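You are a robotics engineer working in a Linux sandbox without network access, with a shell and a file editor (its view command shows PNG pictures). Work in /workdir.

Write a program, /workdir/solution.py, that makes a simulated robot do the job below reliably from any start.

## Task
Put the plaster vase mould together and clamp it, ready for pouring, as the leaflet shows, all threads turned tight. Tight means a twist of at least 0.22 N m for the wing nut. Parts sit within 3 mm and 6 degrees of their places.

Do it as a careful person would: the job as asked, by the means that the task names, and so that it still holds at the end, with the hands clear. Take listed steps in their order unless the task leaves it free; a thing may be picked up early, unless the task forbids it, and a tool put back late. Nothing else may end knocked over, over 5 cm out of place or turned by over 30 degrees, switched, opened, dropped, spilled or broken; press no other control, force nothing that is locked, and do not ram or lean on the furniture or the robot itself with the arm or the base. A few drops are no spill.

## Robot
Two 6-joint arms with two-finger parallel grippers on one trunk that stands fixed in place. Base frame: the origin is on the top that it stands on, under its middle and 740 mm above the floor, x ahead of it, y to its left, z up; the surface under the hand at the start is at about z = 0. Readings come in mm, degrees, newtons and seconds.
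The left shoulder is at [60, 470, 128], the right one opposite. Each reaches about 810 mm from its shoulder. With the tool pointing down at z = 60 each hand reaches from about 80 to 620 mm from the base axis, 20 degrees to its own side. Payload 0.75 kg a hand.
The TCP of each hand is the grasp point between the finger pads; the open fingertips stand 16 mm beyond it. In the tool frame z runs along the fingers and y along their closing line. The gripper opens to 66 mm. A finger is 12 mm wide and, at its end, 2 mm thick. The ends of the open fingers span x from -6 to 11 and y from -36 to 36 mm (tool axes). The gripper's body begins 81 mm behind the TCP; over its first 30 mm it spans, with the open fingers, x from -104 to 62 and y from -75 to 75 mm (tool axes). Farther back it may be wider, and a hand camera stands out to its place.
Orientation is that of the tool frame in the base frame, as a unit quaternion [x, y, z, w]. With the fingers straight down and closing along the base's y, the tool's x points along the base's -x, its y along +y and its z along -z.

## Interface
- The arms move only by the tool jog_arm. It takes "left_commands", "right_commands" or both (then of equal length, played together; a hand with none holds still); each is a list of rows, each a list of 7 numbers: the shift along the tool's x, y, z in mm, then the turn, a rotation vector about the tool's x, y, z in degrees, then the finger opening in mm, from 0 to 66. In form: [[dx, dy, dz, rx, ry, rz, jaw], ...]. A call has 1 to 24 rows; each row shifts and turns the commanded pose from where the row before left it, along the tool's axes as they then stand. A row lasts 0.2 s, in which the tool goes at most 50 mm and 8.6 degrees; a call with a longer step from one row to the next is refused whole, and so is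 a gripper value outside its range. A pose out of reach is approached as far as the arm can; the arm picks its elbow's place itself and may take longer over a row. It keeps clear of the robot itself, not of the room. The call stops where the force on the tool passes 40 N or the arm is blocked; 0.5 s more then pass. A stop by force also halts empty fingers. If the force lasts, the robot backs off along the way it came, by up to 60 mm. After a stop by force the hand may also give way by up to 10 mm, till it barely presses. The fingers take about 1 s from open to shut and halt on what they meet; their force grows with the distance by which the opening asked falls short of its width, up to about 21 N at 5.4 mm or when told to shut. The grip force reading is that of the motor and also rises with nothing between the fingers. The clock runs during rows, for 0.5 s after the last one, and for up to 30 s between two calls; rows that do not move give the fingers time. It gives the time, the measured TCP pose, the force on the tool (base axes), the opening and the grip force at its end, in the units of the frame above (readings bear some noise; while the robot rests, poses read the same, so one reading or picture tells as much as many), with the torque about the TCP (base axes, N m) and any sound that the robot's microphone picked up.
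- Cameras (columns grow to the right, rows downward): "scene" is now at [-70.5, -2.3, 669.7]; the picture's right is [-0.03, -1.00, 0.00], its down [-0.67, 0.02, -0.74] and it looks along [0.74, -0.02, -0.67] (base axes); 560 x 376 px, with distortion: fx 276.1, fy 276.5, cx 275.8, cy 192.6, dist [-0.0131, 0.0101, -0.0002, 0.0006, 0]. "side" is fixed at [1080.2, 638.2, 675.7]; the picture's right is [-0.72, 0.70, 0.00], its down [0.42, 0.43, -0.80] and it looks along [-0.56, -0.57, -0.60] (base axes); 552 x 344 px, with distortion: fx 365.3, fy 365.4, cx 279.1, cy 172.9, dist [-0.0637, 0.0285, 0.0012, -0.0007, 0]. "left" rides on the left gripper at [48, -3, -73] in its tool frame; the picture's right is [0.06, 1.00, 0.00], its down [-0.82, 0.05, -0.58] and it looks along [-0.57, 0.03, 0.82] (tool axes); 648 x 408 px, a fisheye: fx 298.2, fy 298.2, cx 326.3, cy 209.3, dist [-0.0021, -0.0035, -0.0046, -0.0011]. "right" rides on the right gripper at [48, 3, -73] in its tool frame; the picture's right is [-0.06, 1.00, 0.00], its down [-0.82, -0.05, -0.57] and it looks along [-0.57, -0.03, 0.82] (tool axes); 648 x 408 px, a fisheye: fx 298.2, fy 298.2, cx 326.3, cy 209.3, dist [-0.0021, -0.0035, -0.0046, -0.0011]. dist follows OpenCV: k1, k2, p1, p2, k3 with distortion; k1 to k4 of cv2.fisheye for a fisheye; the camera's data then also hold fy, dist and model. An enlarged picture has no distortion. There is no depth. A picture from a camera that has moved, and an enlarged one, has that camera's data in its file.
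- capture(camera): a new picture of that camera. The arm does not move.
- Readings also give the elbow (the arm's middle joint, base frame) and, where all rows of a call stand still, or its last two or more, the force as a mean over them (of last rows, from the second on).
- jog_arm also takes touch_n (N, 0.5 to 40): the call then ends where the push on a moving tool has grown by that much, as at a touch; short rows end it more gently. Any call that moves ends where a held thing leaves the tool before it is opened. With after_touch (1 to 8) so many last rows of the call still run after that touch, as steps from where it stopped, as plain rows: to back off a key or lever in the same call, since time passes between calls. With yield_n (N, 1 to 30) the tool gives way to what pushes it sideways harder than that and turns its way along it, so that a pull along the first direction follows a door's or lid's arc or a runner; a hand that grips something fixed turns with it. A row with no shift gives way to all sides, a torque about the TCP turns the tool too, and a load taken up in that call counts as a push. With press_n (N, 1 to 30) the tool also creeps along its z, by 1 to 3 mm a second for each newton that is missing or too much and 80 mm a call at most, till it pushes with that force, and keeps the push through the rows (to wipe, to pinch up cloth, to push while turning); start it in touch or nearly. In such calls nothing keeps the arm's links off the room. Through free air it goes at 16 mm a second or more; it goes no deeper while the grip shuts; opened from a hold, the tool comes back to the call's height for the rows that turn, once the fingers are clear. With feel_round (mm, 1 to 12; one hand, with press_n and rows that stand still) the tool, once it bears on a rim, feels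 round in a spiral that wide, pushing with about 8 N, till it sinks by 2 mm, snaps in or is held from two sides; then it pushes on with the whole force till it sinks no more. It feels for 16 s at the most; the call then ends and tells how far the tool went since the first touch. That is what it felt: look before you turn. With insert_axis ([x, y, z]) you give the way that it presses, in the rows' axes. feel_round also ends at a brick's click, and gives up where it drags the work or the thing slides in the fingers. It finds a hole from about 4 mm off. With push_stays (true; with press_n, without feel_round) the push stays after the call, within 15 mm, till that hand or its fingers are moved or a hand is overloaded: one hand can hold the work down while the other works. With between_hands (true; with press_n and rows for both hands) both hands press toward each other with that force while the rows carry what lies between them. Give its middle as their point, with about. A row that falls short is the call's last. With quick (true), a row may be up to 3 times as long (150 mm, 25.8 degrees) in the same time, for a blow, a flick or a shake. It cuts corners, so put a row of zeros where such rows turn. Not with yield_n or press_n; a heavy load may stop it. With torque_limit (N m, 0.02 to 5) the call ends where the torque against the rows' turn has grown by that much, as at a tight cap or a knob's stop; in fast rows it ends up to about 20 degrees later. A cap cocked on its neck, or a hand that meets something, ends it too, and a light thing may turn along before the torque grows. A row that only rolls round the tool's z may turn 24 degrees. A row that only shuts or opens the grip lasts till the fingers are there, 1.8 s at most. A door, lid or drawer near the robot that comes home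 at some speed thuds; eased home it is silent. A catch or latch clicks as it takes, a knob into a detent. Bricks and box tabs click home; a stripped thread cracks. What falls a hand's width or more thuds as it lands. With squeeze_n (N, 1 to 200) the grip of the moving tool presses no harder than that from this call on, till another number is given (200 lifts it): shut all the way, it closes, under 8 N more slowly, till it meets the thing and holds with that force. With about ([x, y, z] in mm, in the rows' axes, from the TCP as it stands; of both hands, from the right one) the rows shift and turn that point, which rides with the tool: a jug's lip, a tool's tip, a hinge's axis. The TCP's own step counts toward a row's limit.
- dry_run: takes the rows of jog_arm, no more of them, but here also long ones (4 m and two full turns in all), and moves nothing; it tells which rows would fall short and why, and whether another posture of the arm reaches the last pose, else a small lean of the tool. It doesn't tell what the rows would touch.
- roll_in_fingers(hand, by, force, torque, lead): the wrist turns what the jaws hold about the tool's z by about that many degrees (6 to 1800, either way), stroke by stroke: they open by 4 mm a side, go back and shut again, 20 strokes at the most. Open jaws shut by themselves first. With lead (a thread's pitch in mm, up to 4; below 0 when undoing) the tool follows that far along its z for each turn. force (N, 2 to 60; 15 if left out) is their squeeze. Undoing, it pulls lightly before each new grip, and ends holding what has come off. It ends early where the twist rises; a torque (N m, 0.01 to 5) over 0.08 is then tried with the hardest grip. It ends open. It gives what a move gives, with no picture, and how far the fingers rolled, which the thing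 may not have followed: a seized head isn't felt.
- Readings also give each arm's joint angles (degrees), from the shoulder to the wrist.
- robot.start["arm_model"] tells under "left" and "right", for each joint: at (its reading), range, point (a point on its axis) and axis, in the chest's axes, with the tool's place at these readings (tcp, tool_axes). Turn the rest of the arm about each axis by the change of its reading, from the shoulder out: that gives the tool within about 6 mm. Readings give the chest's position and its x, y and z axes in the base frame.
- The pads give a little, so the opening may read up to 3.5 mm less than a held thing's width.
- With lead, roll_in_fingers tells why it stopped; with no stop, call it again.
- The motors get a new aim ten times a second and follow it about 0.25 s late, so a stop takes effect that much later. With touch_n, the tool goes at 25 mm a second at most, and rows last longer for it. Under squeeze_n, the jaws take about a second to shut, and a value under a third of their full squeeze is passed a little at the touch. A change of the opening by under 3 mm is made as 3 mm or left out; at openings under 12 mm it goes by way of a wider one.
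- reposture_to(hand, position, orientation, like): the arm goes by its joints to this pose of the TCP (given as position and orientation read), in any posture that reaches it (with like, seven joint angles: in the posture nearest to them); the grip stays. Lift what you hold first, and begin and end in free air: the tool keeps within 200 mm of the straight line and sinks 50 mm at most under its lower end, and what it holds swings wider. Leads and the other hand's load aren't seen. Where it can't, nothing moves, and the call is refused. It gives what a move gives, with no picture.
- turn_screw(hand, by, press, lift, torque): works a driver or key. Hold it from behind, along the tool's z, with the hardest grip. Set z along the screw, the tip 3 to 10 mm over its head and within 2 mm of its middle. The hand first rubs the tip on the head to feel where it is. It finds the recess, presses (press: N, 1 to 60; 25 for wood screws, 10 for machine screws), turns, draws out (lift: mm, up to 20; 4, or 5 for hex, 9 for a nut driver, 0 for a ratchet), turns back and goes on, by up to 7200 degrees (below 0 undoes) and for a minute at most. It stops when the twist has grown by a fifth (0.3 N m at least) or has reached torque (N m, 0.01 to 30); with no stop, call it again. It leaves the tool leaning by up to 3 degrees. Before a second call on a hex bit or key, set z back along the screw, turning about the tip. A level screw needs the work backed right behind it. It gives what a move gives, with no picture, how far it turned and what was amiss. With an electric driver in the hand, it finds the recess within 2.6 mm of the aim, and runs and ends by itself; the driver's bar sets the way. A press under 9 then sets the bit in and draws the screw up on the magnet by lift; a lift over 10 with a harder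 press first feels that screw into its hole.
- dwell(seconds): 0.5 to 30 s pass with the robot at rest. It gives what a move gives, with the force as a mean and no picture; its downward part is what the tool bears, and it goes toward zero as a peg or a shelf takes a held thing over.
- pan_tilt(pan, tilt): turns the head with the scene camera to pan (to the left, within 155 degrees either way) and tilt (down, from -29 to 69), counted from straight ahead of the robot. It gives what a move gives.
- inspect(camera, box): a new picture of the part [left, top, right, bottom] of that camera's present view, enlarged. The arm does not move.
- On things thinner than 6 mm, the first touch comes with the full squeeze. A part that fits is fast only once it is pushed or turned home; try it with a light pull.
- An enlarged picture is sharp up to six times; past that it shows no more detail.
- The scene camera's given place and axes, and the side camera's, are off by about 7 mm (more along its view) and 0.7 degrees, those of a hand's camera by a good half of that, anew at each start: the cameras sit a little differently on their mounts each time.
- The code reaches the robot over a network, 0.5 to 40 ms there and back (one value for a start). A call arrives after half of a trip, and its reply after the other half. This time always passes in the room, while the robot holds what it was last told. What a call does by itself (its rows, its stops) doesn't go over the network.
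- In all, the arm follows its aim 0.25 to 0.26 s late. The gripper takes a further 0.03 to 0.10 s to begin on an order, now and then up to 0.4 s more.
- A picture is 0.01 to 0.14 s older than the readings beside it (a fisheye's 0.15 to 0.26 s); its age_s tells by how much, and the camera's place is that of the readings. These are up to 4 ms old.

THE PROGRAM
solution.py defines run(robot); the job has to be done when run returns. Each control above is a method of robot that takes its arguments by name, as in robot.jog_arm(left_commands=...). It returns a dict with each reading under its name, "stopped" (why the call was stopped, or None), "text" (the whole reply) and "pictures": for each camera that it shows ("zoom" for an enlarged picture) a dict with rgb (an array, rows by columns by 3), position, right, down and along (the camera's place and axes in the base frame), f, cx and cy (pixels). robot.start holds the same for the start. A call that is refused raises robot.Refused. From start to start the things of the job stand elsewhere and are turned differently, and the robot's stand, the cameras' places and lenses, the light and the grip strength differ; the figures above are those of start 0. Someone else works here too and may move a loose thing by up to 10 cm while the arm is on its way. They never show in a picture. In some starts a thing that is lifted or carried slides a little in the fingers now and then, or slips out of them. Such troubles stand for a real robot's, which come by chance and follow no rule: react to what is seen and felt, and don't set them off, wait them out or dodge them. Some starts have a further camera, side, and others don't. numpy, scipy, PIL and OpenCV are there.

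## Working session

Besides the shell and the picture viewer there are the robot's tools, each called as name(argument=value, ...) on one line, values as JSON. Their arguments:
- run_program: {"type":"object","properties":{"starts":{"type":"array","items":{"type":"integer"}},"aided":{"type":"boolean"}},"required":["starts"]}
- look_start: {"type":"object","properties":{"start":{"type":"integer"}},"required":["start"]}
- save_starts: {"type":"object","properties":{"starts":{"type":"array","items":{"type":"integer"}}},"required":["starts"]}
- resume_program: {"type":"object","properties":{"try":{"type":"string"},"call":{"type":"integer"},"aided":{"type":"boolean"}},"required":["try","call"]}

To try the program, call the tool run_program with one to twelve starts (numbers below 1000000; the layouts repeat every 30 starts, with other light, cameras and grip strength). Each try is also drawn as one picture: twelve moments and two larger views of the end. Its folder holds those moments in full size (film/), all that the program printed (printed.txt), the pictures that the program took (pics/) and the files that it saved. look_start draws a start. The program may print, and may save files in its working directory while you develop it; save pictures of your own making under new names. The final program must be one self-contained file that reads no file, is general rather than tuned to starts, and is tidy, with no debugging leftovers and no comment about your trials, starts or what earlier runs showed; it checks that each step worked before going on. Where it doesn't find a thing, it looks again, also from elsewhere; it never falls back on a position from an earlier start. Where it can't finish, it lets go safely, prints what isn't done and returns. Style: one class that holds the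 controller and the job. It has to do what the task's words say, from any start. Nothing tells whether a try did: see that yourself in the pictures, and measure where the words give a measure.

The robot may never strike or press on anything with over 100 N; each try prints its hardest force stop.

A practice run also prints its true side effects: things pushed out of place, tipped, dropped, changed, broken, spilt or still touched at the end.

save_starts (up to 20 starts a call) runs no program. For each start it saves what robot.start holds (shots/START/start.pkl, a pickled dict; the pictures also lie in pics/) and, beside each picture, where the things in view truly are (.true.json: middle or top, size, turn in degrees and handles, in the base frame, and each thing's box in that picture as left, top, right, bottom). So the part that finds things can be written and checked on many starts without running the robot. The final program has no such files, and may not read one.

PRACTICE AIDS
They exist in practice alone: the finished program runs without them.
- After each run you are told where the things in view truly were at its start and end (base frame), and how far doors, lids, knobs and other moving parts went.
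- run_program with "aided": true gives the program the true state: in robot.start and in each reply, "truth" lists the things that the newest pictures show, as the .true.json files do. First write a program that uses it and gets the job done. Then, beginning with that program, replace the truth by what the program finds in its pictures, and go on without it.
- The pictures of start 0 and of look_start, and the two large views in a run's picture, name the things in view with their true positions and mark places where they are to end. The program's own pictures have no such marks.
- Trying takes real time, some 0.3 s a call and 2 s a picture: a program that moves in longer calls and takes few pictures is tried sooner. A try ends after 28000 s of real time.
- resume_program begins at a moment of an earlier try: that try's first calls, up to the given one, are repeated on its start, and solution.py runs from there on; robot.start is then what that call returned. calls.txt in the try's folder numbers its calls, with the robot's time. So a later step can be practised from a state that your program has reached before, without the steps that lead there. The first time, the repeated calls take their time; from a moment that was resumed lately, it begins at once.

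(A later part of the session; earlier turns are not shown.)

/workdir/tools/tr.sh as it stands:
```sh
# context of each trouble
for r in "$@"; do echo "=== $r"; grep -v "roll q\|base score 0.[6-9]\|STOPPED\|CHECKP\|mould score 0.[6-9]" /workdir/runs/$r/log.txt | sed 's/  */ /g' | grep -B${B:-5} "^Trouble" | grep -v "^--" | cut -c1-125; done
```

```bash
cd /workdir; B=22 sh tools/tr.sh 067_start234 | grep -v "score 0.[0-3].*moved \[.*\]$" | head -60 | cut -c1-140; echo; B=16 sh tools/tr.sh 067_start218 | head -42 | cut -c1-140
```

```text
=== 067_start234
 plan side right cost 1.0 n1 lean 15/15 s0 w26 at [35. 1. 71.] from [ 548. -120.] t0 r0 to [372. -14. 40.] t0 0.2s
 v17 side score 0.72 share 0.75 moved [ 0.1 -3.6 0.6 -0.1 0.2 0.2]
 closed 26.5 28.5
 v18 side score 0.83 share 0.72 moved [-1.2 0.3 0.6 0.6 -0.1 0.5]
 plan side right cost 0.8 n1 lean 15/15 s0 w26 at [34. 1. 71.] from [ 547. -124.] t1 r0 to [372. -14. 40.] t0 0.2s
 v19 side score 0.80 share 0.72 moved [-0.2 0. 0. 0.1 0.1 0.1]
 v20 side score 0.79 share 0.72 moved [ 0. 0.1 -0.1 0. 0. -0. ]
 settle 6 calls, left [-0.2 0.3 2. ]
 press 10.0 2>4.2 -2>0.1
 v21 side score 0.78 share 0.72 moved [-0.1 0. 0. 0.1 0.1 0.1]
 misfit 0.17 [ 0.3 0.3 -0.1 0.3 -0.2 0.1]
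 v22 side score 0.69 share 0.76 moved [-0.4 0.2 -0.1 0.1 -0.1 -0.3]
 misfit 0.16 [-0.4 -0.1 -0. 0.1 -0.1 -0.3]
[287] fit_part side
 plan side right cost 1.1 n1 lean 8/8 s0 w25 at [ 28. -21. 71.] from [ 440. -387.] t0 r0 to [372. -14. 40.] t0 0.1s
 plan side right cost 1.4 n1 lean 15/15 s0 w25 at [ 31. -17. 71.] from [ 581. -322.] t0 r0 to [372. -14. 40.] t0 0.1s
 plan side right cost 6.7 n1 lean 32/23 s24 w25 at [27. 23. 69.] from [590. -84.] t0 r0 to [372. -14. 40.] t0 0.1s
 plan side right cost 1.1 n1 lean 8/8 s0 w25 at [ 28. -21. 71.] from [ 440. -387.] t0 r0 to [372. -14. 40.] t0 0.1s
 v24 side score 0.77 share 0.78 moved [ 1. -3.4 1. -0.1 0.2 -0. ]
 closed 25.0 28.7
 v25 side score 0.72 share 0.73 moved [-1.3 -1. 1.8 -2. -0. -0.7]
 plan side right cost 1.1 n1 lean 8/8 s0 w25 at [ 27. -22. 70.] from [ 439. -392.] t2 r-2 to [372. -14. 40.] t0 0.1s
Trouble: the right arm was stopped: stopped in row 5 (right hand): the held thing left the tool; the commanded pose is now th
 v37 side score 0.70 share 0.70 moved [-0.5 0.5 -0.4 0.4 0.5 -0. ]
 settle 3 calls, left [ 0. -0.4 -0.5]
 press 7.7 -0>1.1
 v38 side score 0.69 share 0.67 moved [ 0.1 -0. -0.2 -0.1 -0.1 0. ]
 misfit 0.24 [ 0.1 -0.6 0. -0.7 0. 0.1]
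 v39 side score 0.71 share 0.72 moved [ 0.1 -0.6 -0.1 -0.3 -0.1 0.1]
 misfit 0.16 [-0.4 0. -0.3 -0.1 0.3 0.1]
 v40 nut score 0.60 share 0.86 moved [ 7.6 0.3 -0.3 -3.3 6. 4.4]
[443] fit_part side
 plan side right cost 12.3 n2 lean 54/38 s12 w25 at [ 29. -20. 71.] from [ 498. -268.] t85 r-82 to [ 289. -371. 12.] t0 0.5s
 plan side right cost 12.3 n2 lean 54/38 s12 w25 at [ 29. -20. 71.] from [ 498. -268.] t85 r-82 to [ 289. -371. 12.] t0 0.4s
Trouble: the side isn't where it was.
 v42 side score 0.43 share 0.95 moved [-45.7 -2.4 -2. -4.7 4.7 70.8]
 v42 side score 0.52 share 0.78 moved [ -65.7 -23.6 -1.1 -4.8 -4.3 -108.6]
 new si(498,-268,-157/85)
[464] fit_part side
 plan side right cost 13.9 n2 lean 51/30 s24 w25 at [30. 19. 71.] from [ 498. -268.] t85 r-82 to [ 289. -371. 12.] t0 0.4s
 plan side right cost 13.9 n2 lean 51/30 s24 w25 at [30. 19. 71.] from [ 498. -268.] t85 r-82 to [ 289. -371. 12.] t0 0.4s
 v43 side score 0.45 share 0.78 moved [ 11.1 -12.5 -3. -1.3 4.1 -4.6]
 v43 side score 0.42 share 0.78 moved [-4. 2.9 3.3 0.5 0.7 6.7]
 v43 side score 0.47 share 0.78 moved [ 5.4 -0.6 2.8 1.1 1. -7.5]
 closed 28.4 28.9
Trouble: the side isn't seen in the hand.
 v45 nut score 0.62 share 0.86 moved [ 7.6 -0.2 -0.4 -4.8 5.6 2.8]
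 new si(462,-330,-138/96)
[504] fit_part side
 plan side right cost 19.8 n2 lean 44/60 s24 w25 at [27. 23. 69.] from [ 462. -330.] t96 r-83 to [ 356. -371. 12.] t0 0.4s
 plan side right cost 19.8 n2 lean 44/60 s24 w25 at [27. 23. 69.] from [ 462. -330.] t96 r-83 to [ 356. -371. 12.] t0 0.4s
 v46 side score 0.42 share 0.79 moved [ 5. -4.5 -8.1 -0.3 -3.8 0.1]
 v46 side score 0.40 share 0.79 moved [ 8.2 -5.3 -3.4 -1. -3.8 6.3]
 v46 side score 0.41 share 0.79 moved [ 5.4 -4.7 -4.5 -0.5 -4. 0.2]
 v46 side score 0.46 share 0.79 moved [ 4.3 -3.7 -5.1 -1.3 -1.4 -6.2]
 v46 side score 0.42 share 0.79 moved [ 5.1 -4.6 -8.4 -0.3 -3.9 -0. ]
 v46 side score 0.46 share 0.79 moved [ 4.3 -3.5 -8.9 -1.3 -1.2 -6.3]
 v46 side score 0.46 share 0.79 moved [-0. -0.4 3.5 0.2 -0.6 0.2]
 plan side None 1.3s

=== 067_start218
 plan collar left cost 0.7 n1 lean 0/0 s0 w26 at [27. 19. 20.] from [528. 353.] t0 r-0 to [382. -2. 110.] t0 0.2s
 v54 collar score 0.66 share 0.68 moved [ 0.1 0.2 0.1 0.3 -0.4 0.3]
 settle 7 calls, left [-0.2 0.6 -1.9]
 press 7.3 -1>0.5
 v55 collar score 0.65 share 0.68 moved [ 0.1 0.1 0. 0.2 -0.3 -0.3]
 misfit 0.25 [-0.6 -0.3 -0.3 -0.7 0.4 -0.5]
 v56 collar score 0.59 share 0.79 moved [ 0.6 0.4 0.4 -0.5 0.6 -0.6]
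 misfit 0.33 [ 0.4 -0.7 0.4 0.6 0.4 -0.7]
 v57 nut score 0.55 share 0.82 moved [-0.2 -0.1 0.9 -0.2 0.6 -1.7]
[588] fit_part yoke
 plan yoke left cost 0.5 n1 lean 15/15 s0 w44 at [-6. 0. 20.] from [329. 290.] t0 r0 to [382. -2. 128.] t0 0.1s
 plan yoke left cost 0.5 n1 lean 15/15 s0 w44 at [-6. 0. 20.] from [329. 290.] t0 r0 to [382. -2. 128.] t0 0.1s
 v58 yoke score 0.91 share 0.70 moved [ 0.3 -0.6 -0.5 0. 0.2 -0.2]
 closed 42.9 33.0
 v59 yoke score 0.91 share 0.71 moved [ 0. -0.1 0.5 -0.1 -0.2 -0.1]
 plan yoke left cost 0.3 n1 lean 15/15 s0 w44 at [-6. -0. 20.] from [329. 291.] t0 r-0 to [382. -2. 128.] t0 0.0s
Trouble: the left arm was stopped: stopped in row 10 (left hand): the held thing left the tool; the commanded pose is now the
 v60 nut score 0.55 share 0.81 moved [ -4.4 -0.8 -1. 7.2 3.3 -52.1]
 v60 nut score 0.54 share 0.82 moved [ -4.4 16. 0.5 -0.1 -4.3 -115.3]
 v60 nut score 0.52 share 0.84 moved [ 3.4 14.8 0.7 -8.2 -5.5 77.6]
 new nu(444,455,71/83)
 MISSING ['yoke']
[628] look_in_mould yoke
 v61 yoke score 0.26 share 0.97 moved [ -8.7 0.9 -2.4 4.5 2.4 177. ]
[640] look_around
 MISSING ['yoke']
 MISSING ['yoke']
 MISSING ['yoke']
 v65 yoke score 0.43 share 0.59 moved [ -6.4 -40.1 0.7 -0.1 -0.1 7.2]
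 v65 yoke score 0.57 share 0.49 moved [ 0.3 -42.2 -0.1 -1.5 1.6 -80.7]
 new yo(438,30,95/92)
[685] fit_part yoke
 plan yoke None 0.7s
Trouble: no yoke is within reach.
[694] look_in_mould yoke
 v67 yoke score 0.27 share 0.58 moved [ 8.2 0.8 18.6 7.2 4.4 -5.4]
[704] look_around
 v68 yoke score 0.55 share 0.36 moved [ -9.1 -35.7 -1. -0.1 1.1 6.6]
 v68 yoke score 0.42 share 0.25 moved [ -9.4 -19.4 0.5 -0.9 -0.7 110.5]
 MISSING ['yoke']
 MISSING ['yoke']
```

```bash
cd /workdir; B=12 sh tools/tr.sh 067_start209 067_start210 | cut -c1-140; grep -h "STOPPED.*force" runs/067_start209/log.txt | cut -c1-200
```

```text
=== 067_start209
 settle 7 calls, left [ 0.8 -0.9 0.2]
 v80 nut score 0.80 share 0.91 moved [ 0. 1.4 -2.2 0.2 0.6 -27.2]
 on rod, left 5.7
 v81 nut score 0.81 share 0.90 moved [ 0.1 1.2 -2.4 0.2 1.1 -83.6]
 on rod, left 3.2
 closed 15.5 33.0
 v82 nut score 0.77 share 0.91 moved [ -0.2 0.9 -2.3 -0.4 -0.3 -64.8]
 on rod, left 0.9
[1024] fit_part nut
 plan nut left cost 16.5 n2 lean 23/50 s0 w41 at [ 0. 9. 24.] from [419. 185.] t91 r-1 to [ 311. -228. 16.] t27 6.7s
 plan nut left cost 16.5 n2 lean 23/50 s0 w41 at [ 0. 9. 24.] from [419. 185.] t91 r-1 to [ 311. -228. 16.] t27 5.6s
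 v84 nut score 0.76 share 0.93 moved [ 1.6 0.2 0.8 -0.4 0.5 -1.6]
Trouble: the left arm was stopped: stopped in row 5 (left hand): the force on the tool passed its limit at 49 N (the readings
=== 067_start210
 press 8.8 1>0.7
 v37 side score 0.77 share 0.69 moved [-0.6 -0.1 -0.2 -0.1 0.5 0.1]
 misfit 0.13 [-0.1 0.2 0.1 -0.2 0.4 -0.2]
 v38 side score 0.80 share 0.71 moved [ 0.1 0.4 -0.3 -0.2 0.3 -0.3]
 misfit 0.22 [-0.6 0. -0.2 -0.2 -0.2 -0.3]
[435] fit_part side
 plan side right cost 9.4 n2 lean 30/30 s0 w26 at [ 33. -11. 71.] from [585. -47.] t0 r0 to [ 302. -375. 12.] t0 0.3s
 plan side right cost 9.4 n2 lean 30/30 s0 w26 at [ 33. -11. 71.] from [585. -47.] t0 r0 to [ 302. -375. 12.] t0 0.3s
 v40 side score 0.76 share 0.76 moved [-0.4 -0.1 -0.9 -0. -0.1 -0.6]
 closed 25.8 30.5
 v41 side score 0.33 share 0.68 moved [ 0.7 1.9 1. 1.7 -1.4 -0.9]
 v41 side score 0.38 share 0.64 moved [-0.1 -0.7 0.2 0.1 -1.1 1.6]
Trouble: the side isn't seen in the hand.
   STOPPED stopped in row 5 (left hand): the force on the tool passed its limit at 49 N (the readings are from after the stop); the commanded pose is now the measured one
```

```bash
cd /workdir; cat src/*.py > solution.py; python3 -m py_compile solution.py && wc solution.py; grep -nE "open\(|imwrite|pickle|truth|savez|np\.save|DEBUG|dbg" solution.py | head -20; grep -c "^class " solution.py; grep -n "^def \|^class " solution.py; ls runs | tail -3
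```

```text
  2104  14014 110653 solution.py
1
18:def rot(axis, angle):
25:def pose(R=None, p=(0, 0, 0)):
33:def apply(T, points):
37:def unit(v):
41:def rotvec(R):
45:def nudged(T, d):
50:def offset(T, origin):
55:def shifted(T, shift):
59:def raised(T, height):
63:def yawed(angle, p=(0, 0, 0)):
67:def yaw_of(T):
71:def lean_of(T):
76:def wrapped(angle, period=2 * np.pi):
80:def between(first, last, part):
84:def steps_between(first, last, stride, turn):
92:def loft(rings, caps=True):
107:def arc(radius, z, angles):
111:def lathe(profile, n=32, at=(0, 0, 0), caps=True):
117:def prism(outline, bottom, top):
121:def block(low, high):
125:def placed(T, piece):
129:def mesh(*pieces, plain=()):
159:def opening_at(x, y, z, radius, facing=1):
164:def tube(inner, outer, height):
168:def base_mesh():
178:def side_mesh():
189:def nut_mesh():
195:def yoke_mesh():
201:def fingers_mesh(opening):
274:def turns(axis, angles):
284:def links(hand, q):
292:def tool_at(hand, q):
296:def joints_for(hand, T):
310:def parking_pose(hand):
316:def read_joints(reading, hand):
324:def true_links(arm, q):
329:def true_joints(arm, T):
333:def span_of(arm, T):
338:def within_reach(arm, T):
349:def backed(T, distance):
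354:def sag(hand, q):
362:def view_of(picture):
373:def stitched(tiles):
392:def project(view, points):
398:def on_plane(view, pixels, z):
405:def in_view(view, pixels, margin=2):
410:def sample(image, pixels):
415:def hidden(eye, points, bodies, slack=1.0):
440:def edge_points(view, body, T, others=(), count=260):
460:def edge_frames(view, T, found):
467:def nearest_steps(view, pixels, normals, span):
482:def pixel_motion(view, T, points, normals):
490:def fit(view, body, T, spread, others=(), spans=(12, 8, 5, 3, 2), prior=None, count=260):
515:def best_fit(fits):
519:def edge_maps(view, blur):
535:def slide(view, body, guesses, reach, others=(), keep=4, blur=5):
556:def silhouette(view, body, T):
572:def scale_at(view, point):
577:def around(view, point, radius, scale):
588:def by_its_marks(view, T, others):
600:def locate(view, kind, guesses, reach, others=(), tilt=0.1, keep=4):
618:def tinted(view, kind):
624:def patch(view, low, high):
629:def floor_under(board, point):
633:def resting(kind, R, point, floor):
639:def ways_to_lie(view, kind, pixel, board):
652:def search(view, kind, count, board, others):
693:def wide_fit(view, kind, guesses, spread):
710:def grounded(eye, kind, T, board):
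722:def track(view, body, T, spread, others, count=300):
733:def variants(kind, T):
740:def find_again(view, kind, T, reach, others):
752:def misfit(kind, T, seat):
770:def cloud(body, pitch):
782:def finger_section(z):
786:def finger_points(depths):
799:def cells(points):
803:def terrain(things):
817:def spread_over(poses, points):
822:def crowding(ground, points, *levels):
829:def arm_crowding(arm, q, opening, ground):
843:def strain(arm, tools):
855:def hand_mesh(opening):
863:def line(arm, first, last, near, stride, turn=5):
870:def route(arm, goal, ground, headroom):
892:def pinch(point, axis, reach, cost, depth=6.0, gap=8.0, seats=True, x=3.0):
901:def radial(degrees, radius=1.0, z=0.0):
905:def in_wing(degrees):
928:def grips_of(kind):
953:def stud_grips():
963:def astride(arm, spot, roll):
969:def table_of(grips):
973:def one_of(grips, k):
977:def alike(grips, grip):
1001:def free_places(kind, board, ground, pitch=45, margin=16, ways=()):
1021:def reach_costs(arm, tools, floors, lifts):
1041:def room_costs(arm, tools, openings, ground):
1047:def seating_costs(arm, kind, seat, tools, widths, ground):
1053:def taking_costs(arm, tools, openings, ground):
1062:def cheapest_moves(arms, kind, start, goals, stops, ground, held):
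1121:def next_move(arms, kind, start, goals, ground, board, held=None):
1132:def seats_for(kind, base, seated):
1146:def rod_strain(arms, bases):
1156:def dragged(bases, rods, ways, length):
1165:def covered(bases, points, margin):
1173:def plan_drag(arms, base, board, things):
1210:def grip_along(arms, family, poses, grounds, extra):
1227:def grip_for_pull(arms, base, rod, shift, ground):
1234:def rising(side, board, twist):
1245:def grip_for_rise(arms, side, board, ground):
1263:def with_errors(arm, errors):
1270:def camera_at(arm, q):
1274:def sight_error(arm, errors, q, seen, base):
1281:def solve_errors(arm, sightings, base):
1295:def viewpoints(arm, point, distances, ground, random):
1310:class MouldJob:
2103:def run(robot):
067_start218
067_start229
067_start234
```

run_program(starts=[300,301,302,303,304,305,306,307,308,309])

```text
start 300: the program ran to its end; ended at 1684 s after 1074 calls; force stops 1, the hardest at 42 N; side effects: none; picture: runs/068_start300/film.png
truly, at the start (base frame, mm): mould base middle [413.0, -26.0, 81.0], turned -169.0 degrees; plaster mould side middle [348.0, -193.0, 50.0], turned -71.0 degrees; plaster mould side middle [460.0, -187.0, 50.0], turned 72.0 degrees; plaster mould side middle [609.0, -62.0, 50.0], turned -32.0 degrees; plaster mould side middle [342.0, -330.0, 50.0], turned -138.0 degrees; mould hoop middle [585.0, 166.0, 20.0], turned 107.0 degrees; plaster mould collar middle [606.0, 372.0, 21.0], turned 30.0 degrees; wooden yoke middle [331.0, 257.0, 29.0], turned 91.0 degrees; slip funnel middle [416.0, 286.0, 39.0], turned 37.0 degrees; wing nut middle [611.0, 8.0, 21.0], turned -176.0 degrees; wing nut middle [473.0, 158.0, 21.0], turned -59.0 degrees; vase mould leaflet middle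 [166.0, -44.0, 133.0], turned 87.0 degrees; mould ware board middle [460.0, -11.0, 16.0], turned 91.0 degrees
truly, at the end (base frame, mm): mould base middle [414.0, 14.0, 81.0], turned -94.0 degrees; plaster mould side middle [416.0, 47.0, 78.0], turned 86.0 degrees; plaster mould side middle [411.0, -19.0, 78.0], turned -94.0 degrees; plaster mould side middle [381.0, 17.0, 78.0], turned 176.0 degrees; plaster mould side middle [447.0, 12.0, 78.0], turned -4.0 degrees; mould hoop middle [414.0, 13.0, 80.0], turned 86.0 degrees; plaster mould collar middle [414.0, 15.0, 119.0], turned -4.0 degrees; wooden yoke middle [414.0, 14.0, 133.0], turned -94.0 degrees; slip funnel middle [414.0, 14.0, 147.0], turned 67.0 degrees; wing nut middle [408.0, -63.0, 149.0], turned -5.0 degrees; wing nut middle [419.0, 92.0, 149.0], turned 87.0 degrees
Trouble: the right arm was stopped: stopped in row 13 (right hand): the held thing left the tool; the commanded pose is now the measured one.
Trouble: the right arm was stopped: stopped in row 6 (right hand): the held thing left the tool; the commanded pose is now the measured one.
Trouble: the nut isn't where it was.
The mould is together and clamped.

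start 301: the program ran to its end; ended at 1426 s after 887 calls; force stops 0; side effects: none; picture: runs/068_start301/film.png
truly, at the start (base frame, mm): mould base middle [421.0, -94.0, 81.0], turned -162.0 degrees; plaster mould side middle [578.0, -424.0, 50.0], turned 126.0 degrees; plaster mould side middle [561.0, -287.0, 50.0], turned 90.0 degrees; plaster mould side middle [340.0, -254.0, 50.0], turned 129.0 degrees; plaster mould side middle [459.0, -430.0, 50.0], turned 176.0 degrees; mould hoop middle [536.0, 215.0, 20.0], turned 96.0 degrees; plaster mould collar middle [580.0, 372.0, 21.0], turned -145.0 degrees; wooden yoke middle [330.0, 240.0, 29.0], turned 90.0 degrees; slip funnel middle [408.0, 271.0, 39.0], turned 8.0 degrees; wing nut middle [311.0, 52.0, 21.0], turned -150.0 degrees; wing nut middle [478.0, 402.0, 9.0], turned -70.0 degrees; vase mould leaflet middle [169.0, -23.0, 133.0], turned 91.0 degrees; mould ware board middle [455.0, -30.0, 16.0], turned 90.0 degrees
truly, at the end (base frame, mm): mould base middle [405.0, 10.0, 81.0], turned -105.0 degrees; plaster mould side middle [396.0, -22.0, 78.0], turned -105.0 degrees; plaster mould side middle [373.0, 19.0, 78.0], turned 165.0 degrees; plaster mould side middle [414.0, 42.0, 78.0], turned 75.0 degrees; plaster mould side middle [437.0, 1.0, 78.0], turned -15.0 degrees; mould hoop middle [405.0, 9.0, 80.0], turned 76.0 degrees; plaster mould collar middle [405.0, 10.0, 119.0], turned -105.0 degrees; wooden yoke middle [405.0, 10.0, 133.0], turned -105.0 degrees; slip funnel middle [405.0, 9.0, 147.0], turned 140.0 degrees; wing nut middle [425.0, 86.0, 149.0], turned -96.0 degrees; wing nut middle [384.0, -65.0, 149.0], turned 179.0 degrees
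The mould is together and clamped.

start 302: the program ran to its end; ended at 1462 s after 943 calls; force stops 0; side effects: none; picture: runs/068_start302/film.png
truly, at the start (base frame, mm): mould base middle [425.0, -80.0, 81.0], turned 90.0 degrees; plaster mould side middle [401.0, -373.0, 50.0], turned 16.0 degrees; plaster mould side middle [561.0, -196.0, 50.0], turned -117.0 degrees; plaster mould side middle [579.0, -374.0, 50.0], turned 59.0 degrees; plaster mould side middle [586.0, -447.0, 50.0], turned 80.0 degrees; mould hoop middle [530.0, 120.0, 20.0], turned 90.0 degrees; plaster mould collar middle [563.0, 308.0, 21.0], turned -79.0 degrees; wooden yoke middle [330.0, 190.0, 29.0], turned 90.0 degrees; slip funnel middle [411.0, 202.0, 39.0], turned -36.0 degrees; wing nut middle [405.0, 100.0, 23.0], turned 90.0 degrees; wing nut middle [300.0, -36.0, 21.0], turned 20.0 degrees; vase mould leaflet middle [169.0, -67.0, 133.0], turned 90.0 degrees; mould ware board middle [455.0, -80.0, 16.0], turned 90.0 degrees
truly, at the end (base frame, mm): mould base middle [406.0, -27.0, 81.0], turned 102.0 degrees; plaster mould side middle [413.0, -60.0, 78.0], turned -78.0 degrees; plaster mould side middle [374.0, -34.0, 78.0], turned -169.0 degrees; plaster mould side middle [439.0, -21.0, 78.0], turned 11.0 degrees; plaster mould side middle [400.0, 5.0, 78.0], turned 101.0 degrees; mould hoop middle [406.0, -28.0, 80.0], turned -78.0 degrees; plaster mould collar middle [406.0, -27.0, 119.0], turned -79.0 degrees; wooden yoke middle [407.0, -27.0, 133.0], turned -78.0 degrees; slip funnel middle [407.0, -27.0, 147.0], turned 98.0 degrees; wing nut middle [391.0, 49.0, 149.0], turned 65.0 degrees; wing nut middle [422.0, -104.0,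 149.0], turned 175.0 degrees
The mould is together and clamped.

start 303: the program ran to its end; ended at 1439 s after 899 calls; force stops 0; side effects: none; picture: runs/068_start303/film.png
truly, at the start (base frame, mm): mould base middle [425.0, -30.0, 81.0], turned 90.0 degrees; plaster mould side middle [438.0, -204.0, 50.0], turned -167.0 degrees; plaster mould side middle [313.0, -107.0, 50.0], turned 158.0 degrees; plaster mould side middle [324.0, -207.0, 50.0], turned 54.0 degrees; plaster mould side middle [395.0, -422.0, 50.0], turned -99.0 degrees; mould hoop middle [575.0, 173.0, 20.0], turned 138.0 degrees; plaster mould collar middle [526.0, 371.0, 21.0], turned 24.0 degrees; wooden yoke middle [330.0, 240.0, 29.0], turned 90.0 degrees; slip funnel middle [415.0, 315.0, 41.0], turned 90.0 degrees; wing nut middle [627.0, 26.0, 10.0], turned -65.0 degrees; wing nut middle [405.0, 225.0, 23.0], turned 90.0 degrees; vase mould leaflet middle [164.0, -4.0, 133.0], turned 89.0 degrees; mould ware board middle [455.0, -30.0, 16.0], turned 90.0 degrees
truly, at the end (base frame, mm): mould base middle [394.0, -2.0, 81.0], turned 110.0 degrees; plaster mould side middle [383.0, 29.0, 78.0], turned 110.0 degrees; plaster mould side middle [425.0, 9.0, 78.0], turned 20.0 degrees; plaster mould side middle [405.0, -33.0, 78.0], turned -70.0 degrees; plaster mould side middle [363.0, -13.0, 78.0], turned -161.0 degrees; mould hoop middle [394.0, -3.0, 80.0], turned 111.0 degrees; plaster mould collar middle [394.0, -1.0, 119.0], turned -160.0 degrees; wooden yoke middle [394.0, -3.0, 133.0], turned -71.0 degrees; slip funnel middle [394.0, -3.0, 147.0], turned -162.0 degrees; wing nut middle [420.0, -75.0, 149.0], turned 178.0 degrees; wing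 nut middle [368.0, 72.0, 149.0], turned 78.0 degrees
Trouble: the left arm was stopped: stopped in row 5 (left hand): the held thing left the tool; the commanded pose is now the measured one.
The mould is together and clamped.

start 304: the program ran to its end; ended at 1626 s after 1034 calls; force stops 0; side effects: none; picture: runs/068_start304/film.png
truly, at the start (base frame, mm): mould base middle [419.0, -22.0, 81.0], turned -153.0 degrees; plaster mould side middle [507.0, -383.0, 50.0], turned 67.0 degrees; plaster mould side middle [574.0, -287.0, 50.0], turned 91.0 degrees; plaster mould side middle [608.0, -25.0, 50.0], turned -163.0 degrees; plaster mould side middle [403.0, -318.0, 50.0], turned 179.0 degrees; mould hoop middle [461.0, 216.0, 20.0], turned -10.0 degrees; plaster mould collar middle [601.0, 378.0, 21.0], turned 130.0 degrees; wooden yoke middle [329.0, 285.0, 29.0], turned 90.0 degrees; slip funnel middle [414.0, 360.0, 41.0], turned 90.0 degrees; wing nut middle [600.0, 114.0, 21.0], turned -86.0 degrees; wing nut middle [269.0, 365.0, 7.0], turned -73.0 degrees; mould ware board middle [452.0, 15.0, 16.0], turned 90.0 degrees; vase mould leaflet middle [163.0, 7.0, 133.0], turned 89.0 degrees
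truly, at the end (base frame, mm): mould base middle [378.0, 20.0, 81.0], turned -95.0 degrees; plaster mould side middle [411.0, 17.0, 78.0], turned -4.0 degrees; plaster mould side middle [380.0, 53.0, 78.0], turned 85.0 degrees; plaster mould side middle [344.0, 23.0, 78.0], turned 175.0 degrees; plaster mould side middle [375.0, -13.0, 78.0], turned -95.0 degrees; mould hoop middle [378.0, 19.0, 80.0], turned 85.0 degrees; plaster mould collar middle [378.0, 19.0, 119.0], turned 85.0 degrees; wooden yoke middle [378.0, 20.0, 133.0], turned -95.0 degrees; slip funnel middle [378.0, 19.0, 147.0], turned 175.0 degrees; wing nut middle [384.0, 98.0, 149.0], turned 83.0 degrees; wing nut middle [371.0, -58.0, 149.0], turned -180.0 degrees
Trouble: the funnel isn't seen to sit right.
Trouble: the funnel isn't where it was.
Trouble: the funnel isn't where it was.
Trouble: the funnel isn't where it was.
Trouble: the funnel isn't where it was.
Trouble: the funnel isn't where it was.
Trouble: the funnel isn't where it was.
Trouble: the funnel isn't where it was.
Trouble: the funnel isn't where it was.
Trouble: the funnel isn't where it was.
Not done: funnel.

start 305: the program ran to its end; ended at 1384 s after 863 calls; force stops 0; side effects: none; picture: runs/068_start305/film.png
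truly, at the start (base frame, mm): mould base middle [418.0, -31.0, 81.0], turned 174.0 degrees; plaster mould side middle [304.0, -263.0, 50.0], turned -137.0 degrees; plaster mould side middle [587.0, -52.0, 50.0], turned -156.0 degrees; plaster mould side middle [399.0, -304.0, 50.0], turned 32.0 degrees; plaster mould side middle [375.0, -385.0, 50.0], turned -84.0 degrees; mould hoop middle [611.0, 187.0, 20.0], turned 30.0 degrees; plaster mould collar middle [565.0, 420.0, 21.0], turned -18.0 degrees; wooden yoke middle [336.0, 284.0, 29.0], turned 90.0 degrees; slip funnel middle [438.0, 283.0, 39.0], turned -13.0 degrees; wing nut middle [364.0, 442.0, 10.0], turned 32.0 degrees; wing nut middle [459.0, 158.0, 21.0], turned 1.0 degrees; vase mould leaflet middle [171.0, 43.0, 133.0], turned 88.0 degrees; mould ware board middle [463.0, 15.0, 16.0], turned 90.0 degrees
truly, at the end (base frame, mm): mould base middle [386.0, -13.0, 81.0], turned 97.0 degrees; plaster mould side middle [391.0, -46.0, 78.0], turned -83.0 degrees; plaster mould side middle [353.0, -17.0, 78.0], turned -173.0 degrees; plaster mould side middle [382.0, 20.0, 78.0], turned 97.0 degrees; plaster mould side middle [419.0, -9.0, 78.0], turned 7.0 degrees; mould hoop middle [387.0, -14.0, 80.0], turned 98.0 degrees; plaster mould collar middle [386.0, -14.0, 119.0], turned -173.0 degrees; wooden yoke middle [385.0, -13.0, 133.0], turned -83.0 degrees; slip funnel middle [385.0, -14.0, 147.0], turned 52.0 degrees; wing nut middle [396.0, -90.0, 149.0], turned 176.0 degrees; wing nut middle [376.0, 65.0, 149.0], turned 81.0 degrees
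The mould is together and clamped.

start 306: the program ran to its end; ended at 1623 s after 1018 calls; force stops 0; side effects: none; picture: runs/068_start306/film.png
truly, at the start (base frame, mm): mould base middle [541.0, -186.0, 81.0], turned 86.0 degrees; plaster mould side middle [576.0, 5.0, 50.0], turned 125.0 degrees; plaster mould side middle [487.0, -360.0, 50.0], turned 179.0 degrees; plaster mould side middle [401.0, 47.0, 50.0], turned -137.0 degrees; plaster mould side middle [360.0, -257.0, 50.0], turned 34.0 degrees; mould hoop middle [521.0, 137.0, 20.0], turned -160.0 degrees; plaster mould collar middle [587.0, 337.0, 21.0], turned -157.0 degrees; wooden yoke middle [329.0, 237.0, 29.0], turned 91.0 degrees; slip funnel middle [413.0, 314.0, 41.0], turned 91.0 degrees; wing nut middle [445.0, 397.0, 10.0], turned -43.0 degrees; wing nut middle [307.0, 91.0, 21.0], turned -173.0 degrees; vase mould leaflet middle [166.0, -20.0, 133.0], turned 90.0 degrees; mould ware board middle [459.0, -30.0, 16.0], turned 91.0 degrees
truly, at the end (base frame, mm): mould base middle [390.0, -30.0, 81.0], turned 94.0 degrees; plaster mould side middle [357.0, -33.0, 78.0], turned -176.0 degrees; plaster mould side middle [388.0, 3.0, 78.0], turned 94.0 degrees; plaster mould side middle [424.0, -28.0, 78.0], turned 5.0 degrees; plaster mould side middle [393.0, -63.0, 78.0], turned -86.0 degrees; mould hoop middle [391.0, -31.0, 80.0], turned -85.0 degrees; plaster mould collar middle [391.0, -30.0, 119.0], turned -176.0 degrees; wooden yoke middle [391.0, -31.0, 133.0], turned -86.0 degrees; slip funnel middle [391.0, -31.0, 147.0], turned -143.0 degrees; wing nut middle [396.0, -107.0, 149.0], turned 4.0 degrees; wing nut middle [384.0, 48.0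, 149.0], turned -99.0 degrees
Trouble: the nut isn't where it was.
The mould is together and clamped.

start 307: the program ran to its end; ended at 1509 s after 899 calls; force stops 0; side effects: none; picture: runs/068_start307/film.png
truly, at the start (base frame, mm): mould base middle [401.0, 14.0, 81.0], turned -104.0 degrees; plaster mould side middle [359.0, -246.0, 50.0], turned -55.0 degrees; plaster mould side middle [479.0, -172.0, 50.0], turned -109.0 degrees; plaster mould side middle [389.0, -329.0, 50.0], turned -71.0 degrees; plaster mould side middle [479.0, -323.0, 50.0], turned -36.0 degrees; mould hoop middle [555.0, 256.0, 20.0], turned -93.0 degrees; plaster mould collar middle [596.0, 449.0, 21.0], turned -44.0 degrees; wooden yoke middle [327.0, 328.0, 29.0], turned 91.0 degrees; slip funnel middle [410.0, 405.0, 41.0], turned 91.0 degrees; wing nut middle [637.0, 42.0, 8.0], turned 132.0 degrees; wing nut middle [399.0, 182.0, 21.0], turned -173.0 degrees; vase mould leaflet middle [161.0, 85.0, 133.0], turned 92.0 degrees; mould ware board middle [458.0, 61.0, 16.0], turned 91.0 degrees
truly, at the end (base frame, mm): mould base middle [401.0, 15.0, 81.0], turned -104.0 degrees; plaster mould side middle [368.0, 23.0, 78.0], turned 166.0 degrees; plaster mould side middle [433.0, 6.0, 78.0], turned -14.0 degrees; plaster mould side middle [392.0, -18.0, 78.0], turned -105.0 degrees; plaster mould side middle [409.0, 46.0, 78.0], turned 76.0 degrees; mould hoop middle [401.0, 14.0, 80.0], turned -104.0 degrees; plaster mould collar middle [401.0, 14.0, 119.0], turned 165.0 degrees; wooden yoke middle [400.0, 15.0, 133.0], turned -104.0 degrees; slip funnel middle [400.0, 15.0, 147.0], turned -112.0 degrees; wing nut middle [381.0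, -61.0, 149.0], turned 166.0 degrees; wing nut middle [420.0, 90.0, 149.0], turned -93.0 degrees
Trouble: the collar isn't seen to sit right.
Trouble: the funnel has turned in the fingers.
The mould is together and clamped.

start 308: the program ran to its end; ended at 1556 s after 950 calls; force stops 0; side effects: none; picture: runs/068_start308/film.png
truly, at the start (base frame, mm): mould base middle [413.0, -33.0, 81.0], turned 157.0 degrees; plaster mould side middle [473.0, -379.0, 50.0], turned -73.0 degrees; plaster mould side middle [574.0, -132.0, 50.0], turned -8.0 degrees; plaster mould side middle [521.0, -230.0, 50.0], turned -85.0 degrees; plaster mould side middle [358.0, -374.0, 50.0], turned 15.0 degrees; mould hoop middle [543.0, 186.0, 20.0], turned 45.0 degrees; plaster mould collar middle [530.0, 355.0, 21.0], turned 90.0 degrees; wooden yoke middle [330.0, 290.0, 29.0], turned 90.0 degrees; slip funnel middle [415.0, 365.0, 41.0], turned 90.0 degrees; wing nut middle [611.0, 319.0, 21.0], turned 71.0 degrees; wing nut middle [454.0, 452.0, 9.0], turned 73.0 degrees; vase mould leaflet middle [170.0, 10.0, 133.0], turned 89.0 degrees; mould ware board middle [455.0, 20.0, 16.0], turned 90.0 degrees
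truly, at the end (base frame, mm): mould base middle [396.0, -3.0, 81.0], turned 107.0 degrees; plaster mould side middle [428.0, 6.0, 78.0], turned 16.0 degrees; plaster mould side middle [387.0, 29.0, 78.0], turned 106.0 degrees; plaster mould side middle [365.0, -13.0, 78.0], turned -164.0 degrees; plaster mould side middle [406.0, -35.0, 78.0], turned -74.0 degrees; mould hoop middle [396.0, -4.0, 80.0], turned 107.0 degrees; plaster mould collar middle [397.0, -3.0, 119.0], turned -74.0 degrees; wooden yoke middle [397.0, -4.0, 133.0], turned -73.0 degrees; slip funnel middle [397.0, -4.0, 147.0], turned -45.0 degrees; wing nut middle [374.0, 72.0, 149.0], turned 81.0 degrees; wing nut middle [419.0, -78.0, 149.0], turned -174.0 degrees
Trouble: the nut isn't where it was.
Trouble: the nut isn't where it was.
The mould is together and clamped.

start 309: the program ran to its end; ended at 1564 s after 969 calls; force stops 0; side effects: none; picture: runs/068_start309/film.png
truly, at the start (base frame, mm): mould base middle [427.0, -49.0, 81.0], turned 90.0 degrees; plaster mould side middle [588.0, -90.0, 50.0], turned -35.0 degrees; plaster mould side middle [481.0, -345.0, 50.0], turned 61.0 degrees; plaster mould side middle [300.0, -191.0, 50.0], turned 179.0 degrees; plaster mould side middle [226.0, -340.0, 18.0], turned -1.0 degrees; mould hoop middle [533.0, 151.0, 20.0], turned 90.0 degrees; plaster mould collar middle [549.0, 340.0, 21.0], turned 131.0 degrees; wooden yoke middle [333.0, 221.0, 29.0], turned 90.0 degrees; slip funnel middle [418.0, 296.0, 41.0], turned 90.0 degrees; wing nut middle [614.0, 48.0, 21.0], turned -50.0 degrees; wing nut middle [315.0, 60.0, 21.0], turned -161.0 degrees; vase mould leaflet middle [170.0, -30.0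, 133.0], turned 90.0 degrees; mould ware board middle [457.0, -49.0, 16.0], turned 90.0 degrees
truly, at the end (base frame, mm): mould base middle [421.0, -14.0, 81.0], turned 101.0 degrees; plaster mould side middle [415.0, 18.0, 78.0], turned 101.0 degrees; plaster mould side middle [454.0, -8.0, 78.0], turned 11.0 degrees; plaster mould side middle [427.0, -47.0, 78.0], turned -79.0 degrees; plaster mould side middle [388.0, -20.0, 78.0], turned -169.0 degrees; mould hoop middle [421.0, -15.0, 80.0], turned 101.0 degrees; plaster mould collar middle [421.0, -15.0, 119.0], turned -170.0 degrees; wooden yoke middle [422.0, -14.0, 133.0], turned -79.0 degrees; slip funnel middle [422.0, -15.0, 147.0], turned -166.0 degrees; wing nut middle [407.0, 63.0, 149.0], turned 79.0 degrees; wing nut middle [436.0, -91.0, 149.0], turned 178.0 degrees
The mould is together and clamped.
```

```bash
cd /workdir; ls runs | tail -12; cmp <(cat src/*.py) solution.py && echo same; for s in 300 304 307; do echo == $s; cat runs/068_start$s/printed.txt; done; ls runs/068_start304 runs/068_start304/pics | head -30
```

```text
067_start229
067_start234
068_start300
068_start301
068_start302
068_start303
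068_start304
068_start305
068_start306
068_start307
068_start308
068_start309
same
== 300
Trouble: the right arm was stopped: stopped in row 13 (right hand): the held thing left the tool; the commanded pose is now the measured one.
Trouble: the right arm was stopped: stopped in row 6 (right hand): the held thing left the tool; the commanded pose is now the measured one.
Trouble: the nut isn't where it was.
The mould is together and clamped.
== 304
Trouble: the funnel isn't seen to sit right.
Trouble: the funnel isn't where it was.
Trouble: the funnel isn't where it was.
Trouble: the funnel isn't where it was.
Trouble: the funnel isn't where it was.
Trouble: the funnel isn't where it was.
Trouble: the funnel isn't where it was.
Trouble: the funnel isn't where it was.
Trouble: the funnel isn't where it was.
Trouble: the funnel isn't where it was.
Not done: funnel.
== 307
Trouble: the collar isn't seen to sit right.
Trouble: the funnel has turned in the fingers.
The mould is together and clamped.
runs/068_start304:
calls.txt
film
film.png
pics
printed.txt
solution.py

runs/068_start304/pics:
000_left.json
000_left.png
000_right.json
000_right.png
000_scene.json
000_scene.png
000_side.json
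000_side.png
008_scene.json
008_scene.png
009_zoom.json
009_zoom.png
010_zoom.json
010_zoom.png
011_zoom.json
011_zoom.png
012_zoom.json
012_zoom.png
013_zoom.json
013_zoom.png
014_zoom.json
```

View /workdir/runs/068_start304/film.png

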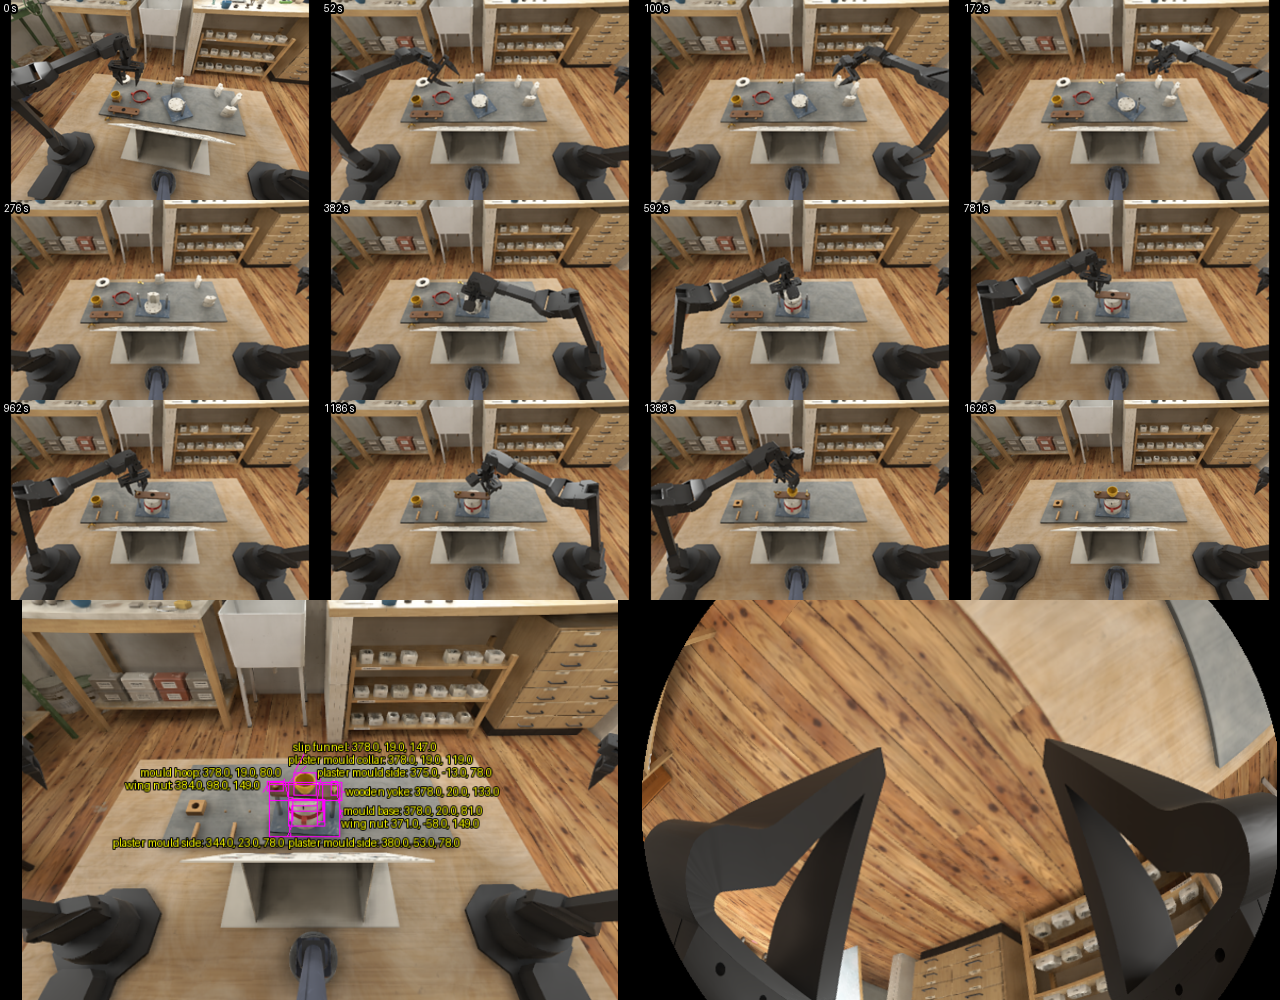

